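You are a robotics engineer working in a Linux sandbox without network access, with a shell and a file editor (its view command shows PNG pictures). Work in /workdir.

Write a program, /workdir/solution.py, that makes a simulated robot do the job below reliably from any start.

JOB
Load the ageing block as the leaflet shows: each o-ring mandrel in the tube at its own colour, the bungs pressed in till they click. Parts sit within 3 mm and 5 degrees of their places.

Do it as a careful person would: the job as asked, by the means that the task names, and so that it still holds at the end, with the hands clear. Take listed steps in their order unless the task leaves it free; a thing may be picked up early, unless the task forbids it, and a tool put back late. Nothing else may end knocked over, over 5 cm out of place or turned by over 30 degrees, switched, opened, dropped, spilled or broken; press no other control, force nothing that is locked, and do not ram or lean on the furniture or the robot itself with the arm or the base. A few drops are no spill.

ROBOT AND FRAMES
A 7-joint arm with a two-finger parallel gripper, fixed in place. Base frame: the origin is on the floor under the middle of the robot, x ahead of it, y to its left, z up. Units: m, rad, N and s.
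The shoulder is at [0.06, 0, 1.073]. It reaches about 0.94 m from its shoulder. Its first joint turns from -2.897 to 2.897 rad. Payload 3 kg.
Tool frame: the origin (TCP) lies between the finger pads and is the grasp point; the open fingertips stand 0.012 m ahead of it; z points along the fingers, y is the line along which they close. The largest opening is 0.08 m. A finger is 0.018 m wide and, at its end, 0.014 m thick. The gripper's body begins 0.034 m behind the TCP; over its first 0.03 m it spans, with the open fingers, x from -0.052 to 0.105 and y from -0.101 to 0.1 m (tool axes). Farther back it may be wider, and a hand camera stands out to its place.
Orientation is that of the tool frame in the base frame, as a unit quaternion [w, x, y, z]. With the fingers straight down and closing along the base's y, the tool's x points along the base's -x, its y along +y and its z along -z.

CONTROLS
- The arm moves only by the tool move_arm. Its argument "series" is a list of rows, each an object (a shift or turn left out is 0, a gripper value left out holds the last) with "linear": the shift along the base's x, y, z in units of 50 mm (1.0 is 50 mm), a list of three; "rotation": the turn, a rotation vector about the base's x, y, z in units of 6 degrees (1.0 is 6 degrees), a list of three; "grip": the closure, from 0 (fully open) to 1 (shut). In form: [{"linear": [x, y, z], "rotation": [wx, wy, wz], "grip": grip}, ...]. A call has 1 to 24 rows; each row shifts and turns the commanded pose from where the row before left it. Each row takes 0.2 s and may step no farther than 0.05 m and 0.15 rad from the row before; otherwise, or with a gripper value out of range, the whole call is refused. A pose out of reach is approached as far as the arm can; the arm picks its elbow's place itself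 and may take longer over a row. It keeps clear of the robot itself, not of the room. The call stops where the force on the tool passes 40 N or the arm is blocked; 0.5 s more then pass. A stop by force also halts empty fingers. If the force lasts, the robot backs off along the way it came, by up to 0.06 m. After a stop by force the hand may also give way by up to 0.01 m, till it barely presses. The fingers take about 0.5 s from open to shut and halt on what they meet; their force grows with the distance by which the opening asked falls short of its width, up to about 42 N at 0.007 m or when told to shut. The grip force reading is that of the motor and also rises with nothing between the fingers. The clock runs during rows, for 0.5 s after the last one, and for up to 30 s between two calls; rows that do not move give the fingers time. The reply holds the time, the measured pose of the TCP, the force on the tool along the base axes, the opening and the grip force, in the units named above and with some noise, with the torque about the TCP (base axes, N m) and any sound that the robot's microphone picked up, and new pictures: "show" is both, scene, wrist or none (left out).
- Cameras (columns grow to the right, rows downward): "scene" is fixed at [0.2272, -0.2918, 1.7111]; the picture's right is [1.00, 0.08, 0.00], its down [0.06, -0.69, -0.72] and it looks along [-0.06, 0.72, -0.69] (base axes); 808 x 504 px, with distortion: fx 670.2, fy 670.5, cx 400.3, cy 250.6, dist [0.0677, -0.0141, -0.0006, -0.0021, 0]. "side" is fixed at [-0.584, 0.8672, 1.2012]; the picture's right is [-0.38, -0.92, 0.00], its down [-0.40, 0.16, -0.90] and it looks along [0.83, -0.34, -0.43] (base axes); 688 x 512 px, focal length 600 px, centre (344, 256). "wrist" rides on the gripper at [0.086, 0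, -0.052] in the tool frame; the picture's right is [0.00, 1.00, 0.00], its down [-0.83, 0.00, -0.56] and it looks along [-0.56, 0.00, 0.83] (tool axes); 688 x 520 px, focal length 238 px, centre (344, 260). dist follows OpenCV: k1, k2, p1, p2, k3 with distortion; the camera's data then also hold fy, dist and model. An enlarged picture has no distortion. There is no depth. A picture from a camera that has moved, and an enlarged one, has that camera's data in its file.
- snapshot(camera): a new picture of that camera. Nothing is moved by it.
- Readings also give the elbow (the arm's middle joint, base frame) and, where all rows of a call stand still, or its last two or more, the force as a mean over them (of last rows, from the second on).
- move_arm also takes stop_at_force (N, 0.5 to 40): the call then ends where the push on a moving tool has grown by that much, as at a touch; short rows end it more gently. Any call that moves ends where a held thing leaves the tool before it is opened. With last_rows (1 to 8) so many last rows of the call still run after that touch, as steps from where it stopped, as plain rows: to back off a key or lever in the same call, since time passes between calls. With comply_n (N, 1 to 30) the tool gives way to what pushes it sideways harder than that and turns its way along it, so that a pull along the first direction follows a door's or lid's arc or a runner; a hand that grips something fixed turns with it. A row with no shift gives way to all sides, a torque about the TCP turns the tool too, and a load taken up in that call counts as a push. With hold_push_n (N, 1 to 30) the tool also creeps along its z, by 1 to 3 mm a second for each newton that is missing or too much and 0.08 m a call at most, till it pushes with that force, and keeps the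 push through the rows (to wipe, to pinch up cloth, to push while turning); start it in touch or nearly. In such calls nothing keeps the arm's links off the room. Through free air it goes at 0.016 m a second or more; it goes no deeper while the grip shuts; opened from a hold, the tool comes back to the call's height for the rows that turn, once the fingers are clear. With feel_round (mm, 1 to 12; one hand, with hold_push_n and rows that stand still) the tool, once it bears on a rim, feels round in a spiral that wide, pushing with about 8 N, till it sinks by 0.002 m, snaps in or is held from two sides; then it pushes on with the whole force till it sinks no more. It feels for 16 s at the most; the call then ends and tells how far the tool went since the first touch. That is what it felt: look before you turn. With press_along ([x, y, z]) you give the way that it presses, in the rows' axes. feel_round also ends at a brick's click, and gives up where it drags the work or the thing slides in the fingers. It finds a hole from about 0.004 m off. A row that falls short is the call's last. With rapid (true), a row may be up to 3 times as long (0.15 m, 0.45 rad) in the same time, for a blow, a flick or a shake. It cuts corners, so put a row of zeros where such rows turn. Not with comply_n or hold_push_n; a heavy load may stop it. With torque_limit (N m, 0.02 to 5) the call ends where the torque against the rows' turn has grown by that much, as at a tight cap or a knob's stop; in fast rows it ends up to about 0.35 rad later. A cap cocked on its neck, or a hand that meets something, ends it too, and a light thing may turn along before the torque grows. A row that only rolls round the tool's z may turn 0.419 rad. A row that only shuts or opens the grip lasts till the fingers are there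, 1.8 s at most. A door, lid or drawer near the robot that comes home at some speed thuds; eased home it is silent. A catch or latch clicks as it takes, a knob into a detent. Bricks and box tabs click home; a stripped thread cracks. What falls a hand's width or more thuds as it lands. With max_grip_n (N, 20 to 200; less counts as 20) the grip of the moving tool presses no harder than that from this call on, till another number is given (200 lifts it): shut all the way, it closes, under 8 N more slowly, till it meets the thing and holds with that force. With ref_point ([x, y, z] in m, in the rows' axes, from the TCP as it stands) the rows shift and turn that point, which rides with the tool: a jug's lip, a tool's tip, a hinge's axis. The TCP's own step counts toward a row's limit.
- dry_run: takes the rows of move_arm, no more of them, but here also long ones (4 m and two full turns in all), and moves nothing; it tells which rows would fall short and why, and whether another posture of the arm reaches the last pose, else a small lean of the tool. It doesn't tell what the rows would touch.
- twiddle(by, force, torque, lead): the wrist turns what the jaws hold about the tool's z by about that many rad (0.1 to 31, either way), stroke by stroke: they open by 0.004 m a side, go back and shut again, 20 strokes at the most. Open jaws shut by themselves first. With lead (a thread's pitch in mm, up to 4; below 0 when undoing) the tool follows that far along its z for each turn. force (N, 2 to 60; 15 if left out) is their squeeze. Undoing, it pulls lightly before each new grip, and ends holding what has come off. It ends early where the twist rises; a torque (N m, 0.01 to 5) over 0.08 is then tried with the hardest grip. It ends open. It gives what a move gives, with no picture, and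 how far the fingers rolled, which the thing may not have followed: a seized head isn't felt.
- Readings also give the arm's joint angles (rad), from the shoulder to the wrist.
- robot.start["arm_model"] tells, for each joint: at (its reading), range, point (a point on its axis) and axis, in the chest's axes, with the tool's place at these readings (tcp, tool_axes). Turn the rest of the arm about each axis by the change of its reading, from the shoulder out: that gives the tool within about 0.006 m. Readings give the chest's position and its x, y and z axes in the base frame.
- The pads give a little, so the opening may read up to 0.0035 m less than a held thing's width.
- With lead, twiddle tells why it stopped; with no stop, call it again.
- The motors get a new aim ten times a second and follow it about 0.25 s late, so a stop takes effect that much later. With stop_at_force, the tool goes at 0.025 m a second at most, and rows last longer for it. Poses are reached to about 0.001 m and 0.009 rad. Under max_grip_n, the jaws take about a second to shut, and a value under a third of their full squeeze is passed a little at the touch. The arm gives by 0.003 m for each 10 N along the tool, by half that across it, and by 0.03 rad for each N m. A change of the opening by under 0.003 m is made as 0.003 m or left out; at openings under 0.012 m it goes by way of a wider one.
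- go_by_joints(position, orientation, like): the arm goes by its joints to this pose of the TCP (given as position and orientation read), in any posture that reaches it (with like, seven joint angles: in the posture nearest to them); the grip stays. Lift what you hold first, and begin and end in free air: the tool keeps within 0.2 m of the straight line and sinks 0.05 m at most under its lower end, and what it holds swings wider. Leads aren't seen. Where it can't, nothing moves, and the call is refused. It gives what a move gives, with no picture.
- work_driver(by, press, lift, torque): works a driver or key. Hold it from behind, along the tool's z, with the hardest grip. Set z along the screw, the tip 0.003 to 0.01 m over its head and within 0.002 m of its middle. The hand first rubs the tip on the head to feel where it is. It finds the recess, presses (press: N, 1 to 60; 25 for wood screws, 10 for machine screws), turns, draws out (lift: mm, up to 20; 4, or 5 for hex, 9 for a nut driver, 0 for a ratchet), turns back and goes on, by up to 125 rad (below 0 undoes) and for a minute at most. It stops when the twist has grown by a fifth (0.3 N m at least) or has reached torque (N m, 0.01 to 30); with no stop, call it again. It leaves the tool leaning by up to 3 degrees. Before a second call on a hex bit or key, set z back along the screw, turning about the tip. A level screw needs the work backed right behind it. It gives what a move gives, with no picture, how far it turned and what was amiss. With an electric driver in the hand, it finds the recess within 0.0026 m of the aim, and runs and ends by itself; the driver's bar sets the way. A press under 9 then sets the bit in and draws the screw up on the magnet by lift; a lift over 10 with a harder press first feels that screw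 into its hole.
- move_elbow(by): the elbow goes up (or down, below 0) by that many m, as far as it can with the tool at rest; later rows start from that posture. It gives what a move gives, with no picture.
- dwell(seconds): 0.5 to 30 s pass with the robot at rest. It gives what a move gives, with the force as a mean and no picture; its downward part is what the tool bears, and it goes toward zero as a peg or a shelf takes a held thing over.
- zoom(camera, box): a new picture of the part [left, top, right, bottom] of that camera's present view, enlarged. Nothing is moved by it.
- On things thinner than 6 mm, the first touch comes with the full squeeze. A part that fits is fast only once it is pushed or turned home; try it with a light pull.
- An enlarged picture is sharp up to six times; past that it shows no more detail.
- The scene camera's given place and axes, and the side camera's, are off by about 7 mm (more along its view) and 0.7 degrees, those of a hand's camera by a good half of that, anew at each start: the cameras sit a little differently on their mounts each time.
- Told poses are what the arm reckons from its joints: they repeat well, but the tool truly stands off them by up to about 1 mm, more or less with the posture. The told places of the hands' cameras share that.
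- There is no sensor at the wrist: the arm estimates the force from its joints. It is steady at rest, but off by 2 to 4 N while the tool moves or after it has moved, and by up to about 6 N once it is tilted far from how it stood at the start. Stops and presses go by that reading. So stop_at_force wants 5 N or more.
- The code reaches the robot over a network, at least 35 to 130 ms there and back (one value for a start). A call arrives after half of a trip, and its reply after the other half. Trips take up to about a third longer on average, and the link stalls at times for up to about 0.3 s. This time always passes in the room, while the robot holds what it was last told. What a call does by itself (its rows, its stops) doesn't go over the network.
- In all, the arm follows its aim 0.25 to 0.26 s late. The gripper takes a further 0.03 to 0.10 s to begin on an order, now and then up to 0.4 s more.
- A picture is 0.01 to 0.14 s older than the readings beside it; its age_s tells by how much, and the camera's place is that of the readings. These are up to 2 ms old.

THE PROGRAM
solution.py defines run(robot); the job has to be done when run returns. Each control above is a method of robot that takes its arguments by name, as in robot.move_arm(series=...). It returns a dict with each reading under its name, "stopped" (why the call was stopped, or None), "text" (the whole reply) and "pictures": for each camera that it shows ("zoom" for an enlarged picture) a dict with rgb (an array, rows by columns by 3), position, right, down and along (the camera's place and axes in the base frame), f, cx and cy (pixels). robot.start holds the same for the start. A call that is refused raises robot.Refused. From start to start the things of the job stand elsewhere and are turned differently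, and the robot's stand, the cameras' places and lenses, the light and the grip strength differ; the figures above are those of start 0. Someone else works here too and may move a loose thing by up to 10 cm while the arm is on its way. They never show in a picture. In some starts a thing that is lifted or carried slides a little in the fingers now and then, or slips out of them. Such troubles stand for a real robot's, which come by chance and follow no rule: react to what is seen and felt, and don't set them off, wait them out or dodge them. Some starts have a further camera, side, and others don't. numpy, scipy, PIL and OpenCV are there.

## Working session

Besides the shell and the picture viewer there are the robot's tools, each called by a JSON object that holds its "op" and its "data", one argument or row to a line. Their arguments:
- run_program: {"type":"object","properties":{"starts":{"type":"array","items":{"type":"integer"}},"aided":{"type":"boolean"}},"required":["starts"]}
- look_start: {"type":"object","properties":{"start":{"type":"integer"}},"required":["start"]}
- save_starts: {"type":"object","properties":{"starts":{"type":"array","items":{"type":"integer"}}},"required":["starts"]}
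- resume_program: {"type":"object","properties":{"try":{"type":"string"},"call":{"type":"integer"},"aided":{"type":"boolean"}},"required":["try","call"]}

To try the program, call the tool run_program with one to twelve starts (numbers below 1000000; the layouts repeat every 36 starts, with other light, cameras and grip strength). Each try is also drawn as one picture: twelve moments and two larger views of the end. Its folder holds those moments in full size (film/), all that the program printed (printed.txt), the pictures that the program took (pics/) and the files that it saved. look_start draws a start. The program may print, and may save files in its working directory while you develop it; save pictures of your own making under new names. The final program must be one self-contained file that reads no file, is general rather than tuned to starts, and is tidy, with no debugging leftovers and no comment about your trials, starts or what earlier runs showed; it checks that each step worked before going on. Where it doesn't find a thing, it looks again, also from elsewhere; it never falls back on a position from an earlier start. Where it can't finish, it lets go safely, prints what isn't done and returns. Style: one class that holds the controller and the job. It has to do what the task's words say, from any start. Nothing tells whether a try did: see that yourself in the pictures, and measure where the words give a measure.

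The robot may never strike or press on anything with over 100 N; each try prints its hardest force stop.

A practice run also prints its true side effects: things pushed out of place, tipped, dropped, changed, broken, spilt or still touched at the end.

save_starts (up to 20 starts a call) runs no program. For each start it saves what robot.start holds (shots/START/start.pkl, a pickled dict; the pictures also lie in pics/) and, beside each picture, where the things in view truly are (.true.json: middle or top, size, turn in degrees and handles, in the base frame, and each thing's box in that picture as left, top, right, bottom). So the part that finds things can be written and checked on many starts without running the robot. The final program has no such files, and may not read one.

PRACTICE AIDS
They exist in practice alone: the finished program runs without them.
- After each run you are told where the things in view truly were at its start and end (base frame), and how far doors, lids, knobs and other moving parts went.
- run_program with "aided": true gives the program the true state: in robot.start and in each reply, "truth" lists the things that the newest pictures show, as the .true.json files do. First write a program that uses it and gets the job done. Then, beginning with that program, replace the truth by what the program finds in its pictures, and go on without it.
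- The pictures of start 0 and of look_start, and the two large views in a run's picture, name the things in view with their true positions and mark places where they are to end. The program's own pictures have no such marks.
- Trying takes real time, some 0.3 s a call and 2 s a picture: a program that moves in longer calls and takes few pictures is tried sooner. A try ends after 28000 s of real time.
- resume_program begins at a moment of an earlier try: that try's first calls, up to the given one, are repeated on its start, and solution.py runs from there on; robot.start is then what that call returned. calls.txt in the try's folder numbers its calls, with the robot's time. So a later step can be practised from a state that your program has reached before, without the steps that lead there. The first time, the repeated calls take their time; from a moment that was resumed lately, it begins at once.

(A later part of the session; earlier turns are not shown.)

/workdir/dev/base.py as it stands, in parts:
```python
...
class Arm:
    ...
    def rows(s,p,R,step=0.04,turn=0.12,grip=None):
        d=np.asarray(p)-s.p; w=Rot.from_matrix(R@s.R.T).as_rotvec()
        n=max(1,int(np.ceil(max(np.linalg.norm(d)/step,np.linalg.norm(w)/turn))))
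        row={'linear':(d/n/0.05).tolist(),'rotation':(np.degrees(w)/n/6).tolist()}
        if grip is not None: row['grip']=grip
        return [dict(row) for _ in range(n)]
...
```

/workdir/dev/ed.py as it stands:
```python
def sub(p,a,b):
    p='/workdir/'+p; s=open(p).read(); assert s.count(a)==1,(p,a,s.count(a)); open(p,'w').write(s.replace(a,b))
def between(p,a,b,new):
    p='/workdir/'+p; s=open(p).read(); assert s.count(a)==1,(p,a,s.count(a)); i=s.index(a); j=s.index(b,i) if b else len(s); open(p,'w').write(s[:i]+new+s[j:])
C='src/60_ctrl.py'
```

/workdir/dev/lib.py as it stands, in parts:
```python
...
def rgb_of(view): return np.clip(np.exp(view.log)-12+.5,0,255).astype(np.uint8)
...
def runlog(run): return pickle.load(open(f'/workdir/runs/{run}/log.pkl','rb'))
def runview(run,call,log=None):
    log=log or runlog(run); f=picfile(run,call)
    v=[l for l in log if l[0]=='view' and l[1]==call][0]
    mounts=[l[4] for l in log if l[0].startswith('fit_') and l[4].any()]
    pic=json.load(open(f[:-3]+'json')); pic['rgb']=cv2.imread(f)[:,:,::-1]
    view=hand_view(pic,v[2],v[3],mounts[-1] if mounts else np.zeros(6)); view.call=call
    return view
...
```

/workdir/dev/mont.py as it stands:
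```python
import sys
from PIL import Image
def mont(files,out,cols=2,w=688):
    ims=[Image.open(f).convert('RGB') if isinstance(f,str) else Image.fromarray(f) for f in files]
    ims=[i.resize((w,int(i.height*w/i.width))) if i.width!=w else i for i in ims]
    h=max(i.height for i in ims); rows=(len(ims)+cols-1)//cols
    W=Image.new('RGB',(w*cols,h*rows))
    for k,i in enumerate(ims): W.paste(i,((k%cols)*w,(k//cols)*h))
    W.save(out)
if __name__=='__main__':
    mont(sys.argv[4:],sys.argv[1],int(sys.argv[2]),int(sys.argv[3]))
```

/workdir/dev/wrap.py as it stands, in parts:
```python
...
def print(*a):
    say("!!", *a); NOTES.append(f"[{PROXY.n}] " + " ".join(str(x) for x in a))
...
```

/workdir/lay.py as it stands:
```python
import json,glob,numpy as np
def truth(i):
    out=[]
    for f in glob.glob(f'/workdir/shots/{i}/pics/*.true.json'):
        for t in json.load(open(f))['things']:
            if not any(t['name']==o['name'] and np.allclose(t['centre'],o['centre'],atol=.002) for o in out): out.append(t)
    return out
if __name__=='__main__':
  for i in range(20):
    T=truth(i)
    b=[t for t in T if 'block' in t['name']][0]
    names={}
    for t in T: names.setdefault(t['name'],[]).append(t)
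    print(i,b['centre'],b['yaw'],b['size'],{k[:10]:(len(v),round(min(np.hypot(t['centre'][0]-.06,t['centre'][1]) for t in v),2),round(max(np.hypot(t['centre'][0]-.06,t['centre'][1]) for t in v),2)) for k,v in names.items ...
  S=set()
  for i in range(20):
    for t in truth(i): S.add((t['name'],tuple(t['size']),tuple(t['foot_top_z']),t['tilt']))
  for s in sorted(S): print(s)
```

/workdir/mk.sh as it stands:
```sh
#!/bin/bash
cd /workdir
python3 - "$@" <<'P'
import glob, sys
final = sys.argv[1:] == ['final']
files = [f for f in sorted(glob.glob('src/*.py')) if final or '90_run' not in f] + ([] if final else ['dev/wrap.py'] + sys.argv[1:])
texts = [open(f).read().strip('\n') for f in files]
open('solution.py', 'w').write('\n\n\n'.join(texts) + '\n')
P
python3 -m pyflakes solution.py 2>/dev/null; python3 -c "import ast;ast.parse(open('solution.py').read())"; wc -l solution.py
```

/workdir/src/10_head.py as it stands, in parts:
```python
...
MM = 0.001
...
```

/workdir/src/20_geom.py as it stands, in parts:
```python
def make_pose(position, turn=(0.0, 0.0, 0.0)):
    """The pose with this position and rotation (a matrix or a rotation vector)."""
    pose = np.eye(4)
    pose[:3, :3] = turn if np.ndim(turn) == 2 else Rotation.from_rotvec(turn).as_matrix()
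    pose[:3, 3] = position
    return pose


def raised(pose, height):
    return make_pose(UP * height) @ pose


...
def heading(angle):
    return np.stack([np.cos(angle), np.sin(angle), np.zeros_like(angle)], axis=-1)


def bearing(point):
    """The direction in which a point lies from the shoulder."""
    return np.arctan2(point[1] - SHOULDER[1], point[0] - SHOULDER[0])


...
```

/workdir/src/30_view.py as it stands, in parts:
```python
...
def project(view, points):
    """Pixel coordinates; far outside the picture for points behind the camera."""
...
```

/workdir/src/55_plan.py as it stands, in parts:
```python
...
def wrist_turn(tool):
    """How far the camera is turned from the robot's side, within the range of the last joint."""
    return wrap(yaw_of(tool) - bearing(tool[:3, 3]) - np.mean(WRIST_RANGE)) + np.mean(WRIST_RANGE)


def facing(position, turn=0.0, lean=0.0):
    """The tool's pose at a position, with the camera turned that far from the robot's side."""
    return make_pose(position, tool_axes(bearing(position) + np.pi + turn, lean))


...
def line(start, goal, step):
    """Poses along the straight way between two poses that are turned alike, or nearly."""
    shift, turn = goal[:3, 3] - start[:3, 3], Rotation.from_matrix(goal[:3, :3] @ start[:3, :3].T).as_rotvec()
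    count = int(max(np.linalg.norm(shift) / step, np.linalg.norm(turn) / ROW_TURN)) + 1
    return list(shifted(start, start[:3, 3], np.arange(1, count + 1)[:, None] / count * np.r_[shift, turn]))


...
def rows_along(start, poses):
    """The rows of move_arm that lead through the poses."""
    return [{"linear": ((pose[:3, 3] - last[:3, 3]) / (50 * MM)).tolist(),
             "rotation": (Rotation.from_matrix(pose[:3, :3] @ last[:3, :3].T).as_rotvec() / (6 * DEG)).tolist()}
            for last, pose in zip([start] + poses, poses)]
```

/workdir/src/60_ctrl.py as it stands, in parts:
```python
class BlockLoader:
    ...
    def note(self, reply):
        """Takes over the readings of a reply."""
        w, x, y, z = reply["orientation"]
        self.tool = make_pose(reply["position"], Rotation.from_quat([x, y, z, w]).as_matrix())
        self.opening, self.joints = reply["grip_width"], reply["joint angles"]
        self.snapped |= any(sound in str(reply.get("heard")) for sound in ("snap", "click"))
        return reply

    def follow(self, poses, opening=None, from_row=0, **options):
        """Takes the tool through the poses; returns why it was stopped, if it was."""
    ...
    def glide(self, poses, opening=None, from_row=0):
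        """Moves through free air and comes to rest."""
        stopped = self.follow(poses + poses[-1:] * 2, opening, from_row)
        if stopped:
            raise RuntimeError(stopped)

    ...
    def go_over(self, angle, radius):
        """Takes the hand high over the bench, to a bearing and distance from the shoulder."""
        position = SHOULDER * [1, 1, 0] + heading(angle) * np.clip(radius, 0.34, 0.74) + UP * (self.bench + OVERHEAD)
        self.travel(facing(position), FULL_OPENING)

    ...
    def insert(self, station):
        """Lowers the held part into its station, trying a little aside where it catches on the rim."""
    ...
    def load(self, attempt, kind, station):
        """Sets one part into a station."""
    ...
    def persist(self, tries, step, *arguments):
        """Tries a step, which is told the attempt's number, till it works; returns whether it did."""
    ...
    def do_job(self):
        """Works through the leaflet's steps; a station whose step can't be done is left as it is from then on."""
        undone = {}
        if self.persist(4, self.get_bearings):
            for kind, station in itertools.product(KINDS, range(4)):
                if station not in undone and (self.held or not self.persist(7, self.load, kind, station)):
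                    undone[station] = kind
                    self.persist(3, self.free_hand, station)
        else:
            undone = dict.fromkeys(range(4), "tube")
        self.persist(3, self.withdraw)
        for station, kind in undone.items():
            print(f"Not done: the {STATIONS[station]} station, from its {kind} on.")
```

{"op": "run_program", "data": {
  "starts": [200]
}}

```text
start 200: the program ran to its end; ended at 1 s after 2 calls; force stops 0; side effects: none; picture: runs/062_start200/film.png
truly, at the start (base frame, m): ageing block middle [0.183, 0.59, 0.757], turned -44.0 degrees; ageing tube middle [-0.125, 0.799, 0.772], turned 131.0 degrees; ageing tube middle [-0.065, 0.551, 0.772], turned 14.0 degrees; ageing tube middle [0.005, 0.831, 0.772], turned 171.0 degrees; ageing tube middle [0.04, 0.74, 0.772], turned -24.0 degrees; o-ring mandrel middle [0.304, 0.269, 0.762], turned 128.0 degrees; o-ring mandrel middle [0.234, 0.314, 0.762], turned -89.0 degrees; o-ring mandrel middle [0.437, 0.377, 0.762], turned 121.0 degrees; o-ring mandrel middle [0.309, 0.343, 0.762], turned -8.0 degrees; vent pipe middle [0.314, 0.474, 0.766], turned 13.0 degrees; vent pipe middle [0.324, 0.43, 0.766], turned 13.0 degrees; vent pipe middle [0.358, 0.485, 0.766], turned 13.0 degrees; vent pipe middle [0.369, 0.44, 0.766], turned 13.0 degrees; bored bung middle [0.028, 0.547, 0.742], turned -44.0 degrees; bored bung middle [0.09, 0.506, 0.742], turned 173.0 degrees; bored bung middle [0.175, 0.361, 0.742], turned 121.0 degrees
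truly, at the end (base frame, m): ageing block middle [0.183, 0.59, 0.757], turned -44.0 degrees; ageing tube middle [-0.125, 0.799, 0.772], turned 131.0 degrees; ageing tube middle [-0.065, 0.551, 0.772], turned 14.0 degrees; ageing tube middle [0.005, 0.831, 0.772], turned 171.0 degrees; ageing tube middle [0.04, 0.74, 0.772], turned -24.0 degrees; o-ring mandrel middle [0.304, 0.269, 0.762], turned 128.0 degrees; o-ring mandrel middle [0.234, 0.314, 0.762], turned -89.0 degrees; o-ring mandrel middle [0.437, 0.377, 0.762], turned 121.0 degrees; o-ring mandrel middle [0.309, 0.343, 0.762], turned -8.0 degrees; vent pipe middle [0.314, 0.474, 0.766], turned 13.0 degrees; vent pipe middle [0.324, 0.43, 0.766], turned 13.0 degrees; vent pipe middle [0.358, 0.485, 0.766], turned 13.0 degrees; vent pipe middle [0.369, 0.44, 0.766], turned 13.0 degrees; bored bung middle [0.028, 0.547, 0.742], turned -44.0 degrees; bored bung middle [0.09, 0.506, 0.742], turned 173.0 degrees; bored bung middle [0.175, 0.361, 0.742], turned 121.0 degrees
[0] start [-0.2  0.4  1. ] [1.955, -0.056, 0.11, 2.262, 0.007, 0.935, 2.059] [0.028, 0.056, 1.393] turn -118 tool z [0.0, 0.0, -1.0]
[0] {'at': [1.95442, -0.0562, 0.10996, 2.26247, 0.00768, 0.93497, 2.06001], 'range': [[-2.86234, 2.86234], [-1.72788, 1.72788], [-2.86234, 2.86234], [0.10472, 3.03687], [-2.86234, 2.86234], [-0.57596, 3.12414], [-3.64774, 2.07694]], 'point': [[0.06, 0.0, 0.0], [0.06, 0.0, 0.0], [0.0666, -0.0164, 0.3155], [0.0276, 0.0561, 0.3201], [-0.1411, 0.3718, 0.1584], [-0.1411, 0.3718, 0.1584], [-0.1824, 0.4495, 0.0514]], 'axis': [[0.0, 0.0, 1.0], [-0.9273, -0.3743, 0.0], [0.021, -0.052, 0.9984], [-0.8807, -0.4
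[1] every row is in reach
[2] t: 1.3
position: [-0.1825, 0.4496, 1.0246]
orientation: [0.0, 0.0, 1.0, 0.0]
force: [0.0, -0.4, -1.1]
moment: [0.04, -0.02, 0.02]
grip_width: 0.0801
finger_force: 0.1
joint angles: [1.951, -0.056, 0.113, 2.262, 0.007, 0.935, 2.059]
elbow: [0.0278, 0.056, 1.3929]
joints allow a turn about the tool's z of: [0.0, -5.585]
chest position: [-0.0001, 0.0003, 1.0731]
chest axes: [[1.0, 0.0, 0.0], [0.0, 1.0, -0.0001], [0.0, 0.0001, 1.0]]
stops so far: 1
stopped in row 2: the arm was blocked (arm near the robot's body); the commanded pose is now the measured one
loaded 0 clicked 0 calls 2 real 1
```

```bash
cd /workdir && cat > dev/x_blocked.py <<'E'

def EXPERIMENT(job):
    r = job.robot
    def show(name, x): job.note(x); print(name, str(x["stopped"])[:60], np.round(x["joint angles"], 2).tolist(), np.round(x["position"], 3).tolist(), x["t"])
    show("rise", r.move_arm(series=rows_along(job.tool, line(job.tool, raised(job.tool, 0.014), 0.025) + [raised(job.tool, 0.014)] * 2)))
    p = job.tool[:3, 3]; goal = facing(np.r_[p[:2], 1.09])
    x, y, z, w = Rotation.from_matrix(goal[:3, :3]).as_quat()
    show("joints", r.go_by_joints(position=goal[:3, 3].tolist(), orientation=[w, x, y, z], like=[bearing(p), 0, 0, 2.2, 0, 0.9, 0.0]))
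    for a, d in ((1.35, .6), (2.0, .4), (2.1, .6), (1.0, .4)):
        try: job.go_over(a, d); print("ok", np.round(job.joints, 2).tolist())
        except RuntimeError as e: print(e, np.round(job.joints, 2).tolist())
E
./mk.sh dev/x_blocked.py
```

```text
2123 solution.py
```

{"op": "resume_program", "data": {
  "try": "062_start200",
  "call": 1
}}

```text
start 200: the program crashed; ended at 0 s after 0 calls; force stops 0; side effects: none; picture: runs/063_start200/film.png
truly, at the start (base frame, m): ageing block middle [0.183, 0.59, 0.757], turned -44.0 degrees; ageing tube middle [-0.125, 0.799, 0.772], turned 131.0 degrees; ageing tube middle [-0.065, 0.551, 0.772], turned 14.0 degrees; ageing tube middle [0.005, 0.831, 0.772], turned 171.0 degrees; ageing tube middle [0.04, 0.74, 0.772], turned -24.0 degrees; o-ring mandrel middle [0.304, 0.269, 0.762], turned 128.0 degrees; o-ring mandrel middle [0.234, 0.314, 0.762], turned -89.0 degrees; o-ring mandrel middle [0.437, 0.377, 0.762], turned 121.0 degrees; o-ring mandrel middle [0.309, 0.343, 0.762], turned -8.0 degrees; vent pipe middle [0.314, 0.474, 0.766], turned 13.0 degrees; vent pipe middle [0.324, 0.43, 0.766], turned 13.0 degrees; vent pipe middle [0.358, 0.485, 0.766], turned 13.0 degrees; vent pipe middle [0.369, 0.44, 0.766], turned 13.0 degrees; bored bung middle [0.028, 0.547, 0.742], turned -44.0 degrees; bored bung middle [0.09, 0.506, 0.742], turned 173.0 degrees; bored bung middle [0.175, 0.361, 0.742], turned 121.0 degrees
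truly, at the end (base frame, m): ageing block middle [0.183, 0.59, 0.757], turned -44.0 degrees; ageing tube middle [-0.125, 0.799, 0.772], turned 131.0 degrees; ageing tube middle [-0.065, 0.551, 0.772], turned 14.0 degrees; ageing tube middle [0.005, 0.831, 0.772], turned 171.0 degrees; ageing tube middle [0.04, 0.74, 0.772], turned -24.0 degrees; o-ring mandrel middle [0.304, 0.269, 0.762], turned 128.0 degrees; o-ring mandrel middle [0.234, 0.314, 0.762], turned -89.0 degrees; o-ring mandrel middle [0.437, 0.377, 0.762], turned 121.0 degrees; o-ring mandrel middle [0.309, 0.343, 0.762], turned -8.0 degrees; vent pipe middle [0.314, 0.474, 0.766], turned 13.0 degrees; vent pipe middle [0.324, 0.43, 0.766], turned 13.0 degrees; vent pipe middle [0.358, 0.485, 0.766], turned 13.0 degrees; vent pipe middle [0.369, 0.44, 0.766], turned 13.0 degrees; bored bung middle [0.028, 0.547, 0.742], turned -44.0 degrees; bored bung middle [0.09, 0.506, 0.742], turned 173.0 degrees; bored bung middle [0.175, 0.361, 0.742], turned 121.0 degrees
Traceback (most recent call last):
  File "solution.py", line 2099, in run
    job = Probe(PROXY)
  File "solution.py", line 1175, in __init__
    self.camera_axes = make_view(robot.start["pictures"]["wrist"]).axes @ self.tool[:3, :3]
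                                 ~~~~~~~~~~~~~~~~~~~~~~~^^^^^^^^^
KeyError: 'wrist'
```

{"op": "run_program", "data": {
  "starts": [200]
}}

```text
start 200: the program ran to its end; ended at 1 s after 2 calls; force stops 0; side effects: none; picture: runs/064_start200/film.png
truly, at the start (base frame, m): ageing block middle [0.183, 0.59, 0.757], turned -44.0 degrees; ageing tube middle [-0.125, 0.799, 0.772], turned 131.0 degrees; ageing tube middle [-0.065, 0.551, 0.772], turned 14.0 degrees; ageing tube middle [0.005, 0.831, 0.772], turned 171.0 degrees; ageing tube middle [0.04, 0.74, 0.772], turned -24.0 degrees; o-ring mandrel middle [0.304, 0.269, 0.762], turned 128.0 degrees; o-ring mandrel middle [0.234, 0.314, 0.762], turned -89.0 degrees; o-ring mandrel middle [0.437, 0.377, 0.762], turned 121.0 degrees; o-ring mandrel middle [0.309, 0.343, 0.762], turned -8.0 degrees; vent pipe middle [0.314, 0.474, 0.766], turned 13.0 degrees; vent pipe middle [0.324, 0.43, 0.766], turned 13.0 degrees; vent pipe middle [0.358, 0.485, 0.766], turned 13.0 degrees; vent pipe middle [0.369, 0.44, 0.766], turned 13.0 degrees; bored bung middle [0.028, 0.547, 0.742], turned -44.0 degrees; bored bung middle [0.09, 0.506, 0.742], turned 173.0 degrees; bored bung middle [0.175, 0.361, 0.742], turned 121.0 degrees
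truly, at the end (base frame, m): ageing block middle [0.183, 0.59, 0.757], turned -44.0 degrees; ageing tube middle [-0.125, 0.799, 0.772], turned 131.0 degrees; ageing tube middle [-0.065, 0.551, 0.772], turned 14.0 degrees; ageing tube middle [0.005, 0.831, 0.772], turned 171.0 degrees; ageing tube middle [0.04, 0.74, 0.772], turned -24.0 degrees; o-ring mandrel middle [0.304, 0.269, 0.762], turned 128.0 degrees; o-ring mandrel middle [0.234, 0.314, 0.762], turned -89.0 degrees; o-ring mandrel middle [0.437, 0.377, 0.762], turned 121.0 degrees; o-ring mandrel middle [0.309, 0.343, 0.762], turned -8.0 degrees; vent pipe middle [0.314, 0.474, 0.766], turned 13.0 degrees; vent pipe middle [0.324, 0.43, 0.766], turned 13.0 degrees; vent pipe middle [0.358, 0.485, 0.766], turned 13.0 degrees; vent pipe middle [0.369, 0.44, 0.766], turned 13.0 degrees; bored bung middle [0.028, 0.547, 0.742], turned -44.0 degrees; bored bung middle [0.09, 0.506, 0.742], turned 173.0 degrees; bored bung middle [0.175, 0.361, 0.742], turned 121.0 degrees
[1] rise stopped in row 2: the arm was blocked (arm near the robot's  [1.95, -0.06, 0.11, 2.26, 0.01, 0.94, 2.06] [-0.183, 0.45, 1.025] 1.2
Traceback (most recent call last):
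  File "solution.py", line 2106, in run
    EXPERIMENT(job)
    ~~~~~~~~~~^^^^^
  File "solution.py", line 2120, in EXPERIMENT
    show("joints", r.go_by_joints(position=goal[:3, 3].tolist(), orientation=[w, x, y, z], like=[bearing(p), 0, 0, 2.2, 0, 0.9, 0.0]))
                   ~~~~~~~~~~~~~~^^^^^^^^^^^^^^^^^^^^^^^^^^^^^^^^^^^^^^^^^^^^^^^^^^^^^^^^^^^^^^^^^^^^^^^^^^^^^^^^^^^^^^^^^^^^^^^^^^^^
  File "solution.py", line 1982, in g
    r = f(**k); s.n += 1
Refused: it found no way there; nothing moved

loaded 0 clicked 0 calls 1 real 1
```

```bash
cd /workdir && python3 - <<'E'
import json,glob,numpy as np,re
out=[]
for d in sorted(glob.glob('runs/0[4-6]*')):
    f=glob.glob(d+'/pics/000_scene.json')
    if f: out.append((d[5:],np.array(json.load(open(f[0]))['position'])))
seen=set(); rows=[]
for n,p in out:
    k=tuple(p.round(3))
    if k in seen: continue
    seen.add(k); rows.append((np.linalg.norm(p-[.06,0,1.39]),n,p.round(2).tolist()))
rows.sort(); print(len(rows)); [print(round(r[0],2),r[1],r[2]) for r in rows[:6]]; print([r for r in rows if '200' in r[1]])
# similar postures elsewhere
n=0
for f in glob.glob('runs/0[4-6]*/texts.txt'):
    if '200' in f: continue
    for m in re.finditer(r'joint angles=\[([^\]]*)\]',open(f).read()):
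        q=np.array(eval(m[1]))
        if q[0]>1.8 and abs(q[1])<.2 and abs(q[2])<.3:
            n+=1
            if n%6==1 and n<40: print(f[5:18],q.round(2))
print(n)
E
ls runs/061_start200/pics
```

```text
68
0.22 041_start152 [0.1, -0.21, 1.43]
0.26 058_start192 [0.27, 0.01, 1.56]
0.28 040_start171 [0.29, -0.13, 1.45]
0.28 041_start155 [0.01, -0.27, 1.38]
0.28 061_start200 [0.28, -0.02, 1.55]
0.28 040_start164 [0.25, 0.06, 1.59]
[(np.float64(0.2760255241820944), '061_start200', [0.28, -0.02, 1.55])]
0
000_scene.json
000_scene.png
000_side.json
000_side.png
000_wrist.json
000_wrist.png
```

```bash
cd /workdir && cat > dev/x_blocked.py <<'E'

def EXPERIMENT(job):
    r = job.robot
    def show(name, f):
        try: x = f()
        except r.Refused as e: print(name, "refused", e); return
        job.note(x); print(name, str(x["stopped"])[:45], np.round(x["joint angles"], 2).tolist(), (np.array(x["position"]) * 1e3).round().tolist(), x["t"])
    def go(goal): return r.move_arm(series=rows_along(job.tool, line(job.tool, goal, 0.025) + [goal] * 2))
    def joints():
        goal = facing(np.r_[job.tool[:2, 3], job.tool[2, 3]]); x, y, z, w = Rotation.from_matrix(goal[:3, :3]).as_quat()
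        return r.go_by_joints(position=goal[:3, 3].tolist(), orientation=[w, x, y, z])
    show("still", lambda: r.move_arm(series=[{}, {}]))
    show("roll", lambda: go(facing(job.tool[:3, 3], wrist_turn(job.tool) + 0.35)))
    show("rise", lambda: go(raised(job.tool, 0.014)))
    show("out", lambda: go(make_pose(heading(bearing(job.tool[:3, 3])) * 0.05) @ job.tool))
    show("rise", lambda: go(raised(job.tool, 0.014)))
    show("joints", joints)
    for a, d in ((1.35, .6), (2.05, .5), (2.1, .6), (1.0, .4)):
        try: job.go_over(a, d); print("ok", np.round(job.joints, 2).tolist())
        except RuntimeError as e: print(str(e)[:50], np.round(job.joints, 2).tolist())
E
./mk.sh dev/x_blocked.py
```

```text
2132 solution.py
```

{"op": "run_program", "data": {
  "starts": [200]
}}

```text
start 200: the program ran to its end; ended at 29 s after 12 calls; force stops 0; side effects: none; picture: runs/065_start200/film.png
truly, at the start (base frame, m): ageing block middle [0.183, 0.59, 0.757], turned -44.0 degrees; ageing tube middle [-0.125, 0.799, 0.772], turned 131.0 degrees; ageing tube middle [-0.065, 0.551, 0.772], turned 14.0 degrees; ageing tube middle [0.005, 0.831, 0.772], turned 171.0 degrees; ageing tube middle [0.04, 0.74, 0.772], turned -24.0 degrees; o-ring mandrel middle [0.304, 0.269, 0.762], turned 128.0 degrees; o-ring mandrel middle [0.234, 0.314, 0.762], turned -89.0 degrees; o-ring mandrel middle [0.437, 0.377, 0.762], turned 121.0 degrees; o-ring mandrel middle [0.309, 0.343, 0.762], turned -8.0 degrees; vent pipe middle [0.314, 0.474, 0.766], turned 13.0 degrees; vent pipe middle [0.324, 0.43, 0.766], turned 13.0 degrees; vent pipe middle [0.358, 0.485, 0.766], turned 13.0 degrees; vent pipe middle [0.369, 0.44, 0.766], turned 13.0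 degrees; bored bung middle [0.028, 0.547, 0.742], turned -44.0 degrees; bored bung middle [0.09, 0.506, 0.742], turned 173.0 degrees; bored bung middle [0.175, 0.361, 0.742], turned 121.0 degrees
truly, at the end (base frame, m): ageing block middle [0.183, 0.59, 0.757], turned -44.0 degrees; ageing tube middle [-0.125, 0.799, 0.772], turned 131.0 degrees; ageing tube middle [-0.065, 0.551, 0.772], turned 14.0 degrees; ageing tube middle [0.005, 0.831, 0.772], turned 171.0 degrees; ageing tube middle [0.04, 0.74, 0.772], turned -24.0 degrees; o-ring mandrel middle [0.304, 0.269, 0.762], turned 128.0 degrees; o-ring mandrel middle [0.234, 0.314, 0.762], turned -89.0 degrees; o-ring mandrel middle [0.437, 0.377, 0.762], turned 121.0 degrees; o-ring mandrel middle [0.309, 0.343, 0.762], turned -8.0 degrees; vent pipe middle [0.314, 0.474, 0.766], turned 13.0 degrees; vent pipe middle [0.324, 0.43, 0.766], turned 13.0 degrees; vent pipe middle [0.358, 0.485, 0.766], turned 13.0 degrees; vent pipe middle [0.369, 0.44, 0.766], turned 13.0 degrees; bored bung middle [0.028, 0.547, 0.742], turned -44.0 degrees; bored bung middle [0.09, 0.506, 0.742], turned 173.0 degrees; bored bung middle [0.175, 0.361, 0.742], turned 121.0 degrees
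[1] still None [1.96, -0.06, 0.11, 2.26, 0.01, 0.94, 2.06] [-182.0, 450.0, 1024.0] 1.0
[2] roll None [1.95, -0.06, 0.12, 2.26, 0.01, 0.93, 1.71] [-183.0, 449.0, 1024.0] 2.6
[3] rise stopped in row 1: the arm was blocked (arm ne [1.95, -0.06, 0.12, 2.26, 0.01, 0.93, 1.71] [-183.0, 450.0, 1024.0] 3.8
[4] out None [1.94, 0.09, 0.13, 2.08, -0.01, 0.97, 1.72] [-206.0, 494.0, 1024.0] 5.2
[5] rise None [1.93, 0.07, 0.14, 2.07, -0.01, 1.0, 1.72] [-207.0, 493.0, 1039.0] 6.4
[6] joints None [1.82, 0.07, 0.25, 2.07, -0.02, 1.0, 0.02] [-207.0, 493.0, 1039.0] 9.6
[7] ok [1.47, 0.19, -0.13, 1.91, 0.02, 1.05, -0.02]
[8] ok [1.92, -0.11, 0.13, 2.28, 0.02, 0.97, -0.0]
[9] ok [2.05, 0.18, 0.06, 1.91, -0.01, 1.05, 0.01]
[12] ok [1.1, -0.42, -0.1, 2.58, -0.04, 0.97, 0.04]
loaded 0 clicked 0 calls 12 real 17
```

```bash
cd /workdir && python3 - <<'E'
import sys; sys.path.insert(0,'dev')
from ed import *
sub(C,'''        """Moves through free air and comes to rest."""
        stopped = self.follow(poses + poses[-1:] * 2, opening, from_row)
        if stopped:
''','''        """Moves through free air and comes to rest. High up, an arm that is blocked by its own body stretches out."""
        stopped = self.follow(poses + poses[-1:] * 2, opening, from_row)
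        if "near the robot" in str(stopped) and self.tool[2, 3] > self.bench + 0.2:
            outward = make_pose(heading(bearing(self.tool[:3, 3])) * 50 * MM)
            self.follow(line(self.tool, outward @ self.tool, 10 * MM), stop_at_force=8)
        if stopped:
''')
sub(C,'self.persist(4, self.get_bearings)','self.persist(5, self.get_bearings)')
E
awk '/mandrel slipped/{f=1} f' runs/061_start206/detail.txt | grep -v "held#\|elbow\|not seated\|mandrel#" | head -24 | cut -c1-140; grep "block#" runs/061_start206/detail.txt | awk '{gsub(/[\[\]]/," "); if ($4*$4+$5*$5>6) print}' | tail -8
cd dev; cat > t67.py <<'E'
from lib import *
run='061_start206'; log=runlog(run); fs=[]
L=[l for l in log if l[0]=='inspect']; print([(l[1][0],(l[3][:2]*1e3).round().tolist()) for l in L][:14])
l=min(L[:12],key=lambda l:np.linalg.norm(l[3][:2]-[.53,.29]))
for i,c in enumerate(l[1]):
    v=runview(run,c,log); im=rgb_of(v); u=project(v,np.array([[.53,.29,.796]]))[0].astype(int); r=150
    f=f'/tmp/o{i}.png'; cv2.imwrite(f,im[max(u[1]-r,0):u[1]+r,max(u[0]-r,0):u[0]+r,::-1]); fs.append(f)
mont(fs,'/tmp/m.png',4,400)
E
python3 t67.py
```

```text
!! Setback: the mandrel slipped out of the fingers.
   block#185 0.91 d [-0.5  0.2  0. ]
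   block#188 0.74 d [ 0.4 -0.   0. ]
   block#192 0.93 d [-1.  -0.1  0. ]
   block#203 0.92 d [ 1.4 -0.4  0. ]
bench ['tube', 'pipe'] bun:0.89 bun:0.88 bun:0.87 bun:0.87 pip:0.60 pip:0.59 pip:0.57 pip:0.51 call 205
inspect [533.  265.6 730. ] missing [('mandrel', 'green')]
   -> False calls 205 213 s 18
inspect [363.  265.6 730. ] missing [('mandrel', 'green')]
   -> False calls 213 221 s 13
inspect [448.  412.8 730. ] missing [('mandrel', 'green')]
   -> False calls 221 229 s 13
inspect [618.  118.4 730. ] missing [('mandrel', 'green')]
   -> False calls 229 237 s 12
inspect [703.  265.6 730. ] missing [('mandrel', 'green')]
   -> False calls 237 246 s 11
inspect [448.  118.4 730. ] missing [('mandrel', 'green')]
   -> False calls 246 255 s 11
inspect [618.  412.8 730. ] missing [('mandrel', 'green')]
   -> False calls 255 264 s 13
inspect [544.3 349.7 730. ] missing [('mandrel', 'green')]
   -> False calls 264 272 s 14
!! Setback: no mandrel is to be seen.
   block#274 0.91 d [-0.6  0.4  0. ]
   block#18 0.99 d  -6.5 -5.2 -1.  
   block#22 0.99 d   5.3 -6.1 -0.6 
   block#964 0.46 d  -4.5 -3.3  0.  
   block#964 0.89 d  -0.2 -6.   0.  
[(207, [533.0, 266.0]), (215, [363.0, 266.0]), (223, [448.0, 413.0]), (231, [618.0, 118.0]), (239, [703.0, 266.0]), (248, [448.0, 118.0]), (258, [618.0, 413.0]), (266, [544.0, 350.0]), (299, [533.0, 266.0]), (307, [274.0, 117.0]), (316, [278.0, 413.0]), (325, [788.0, 118.0]), (333, [278.0, 118.0]), (342, [533.0, 560.0])]
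```

View /tmp/m.png

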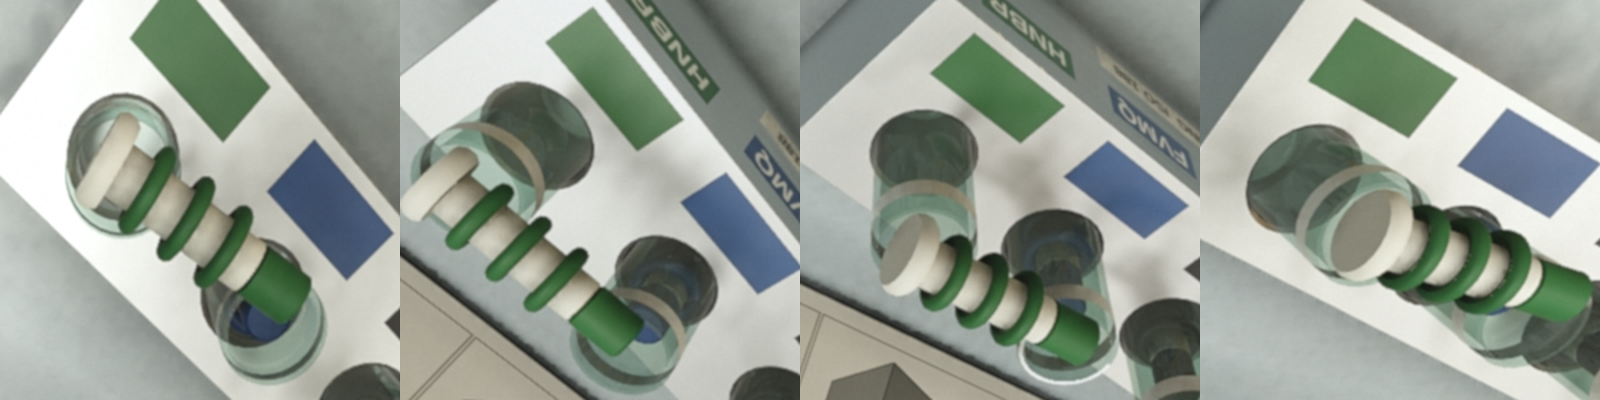

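```bash
cd /workdir && ls && wc -l src/* && cat mk.sh
```

```text
dev
final_v1.py
final_v2.py
final_v3.py
lay.py
mk.sh
pics
runs
shots
solution.py
src
src_old1
src_old2
src_old3
src_old4
src_old5
src_old6
src_old7
start0
    96 src/10_head.py
    51 src/15_parts.py
    60 src/20_geom.py
    93 src/30_view.py
    60 src/35_hand.py
   224 src/40_edges.py
   217 src/45_partfit.py
   226 src/50_spot.py
   140 src/55_plan.py
   799 src/60_ctrl.py
     2 src/90_run.py
  1968 total
#!/bin/bash
cd /workdir
python3 - "$@" <<'P'
import glob, sys
final = sys.argv[1:] == ['final']
files = [f for f in sorted(glob.glob('src/*.py')) if final or '90_run' not in f] + ([] if final else ['dev/wrap.py'] + sys.argv[1:])
texts = [open(f).read().strip('\n') for f in files]
open('solution.py', 'w').write('\n\n\n'.join(texts) + '\n')
P
python3 -m pyflakes solution.py 2>/dev/null; python3 -c "import ast;ast.parse(open('solution.py').read())"; wc -l solution.py
```

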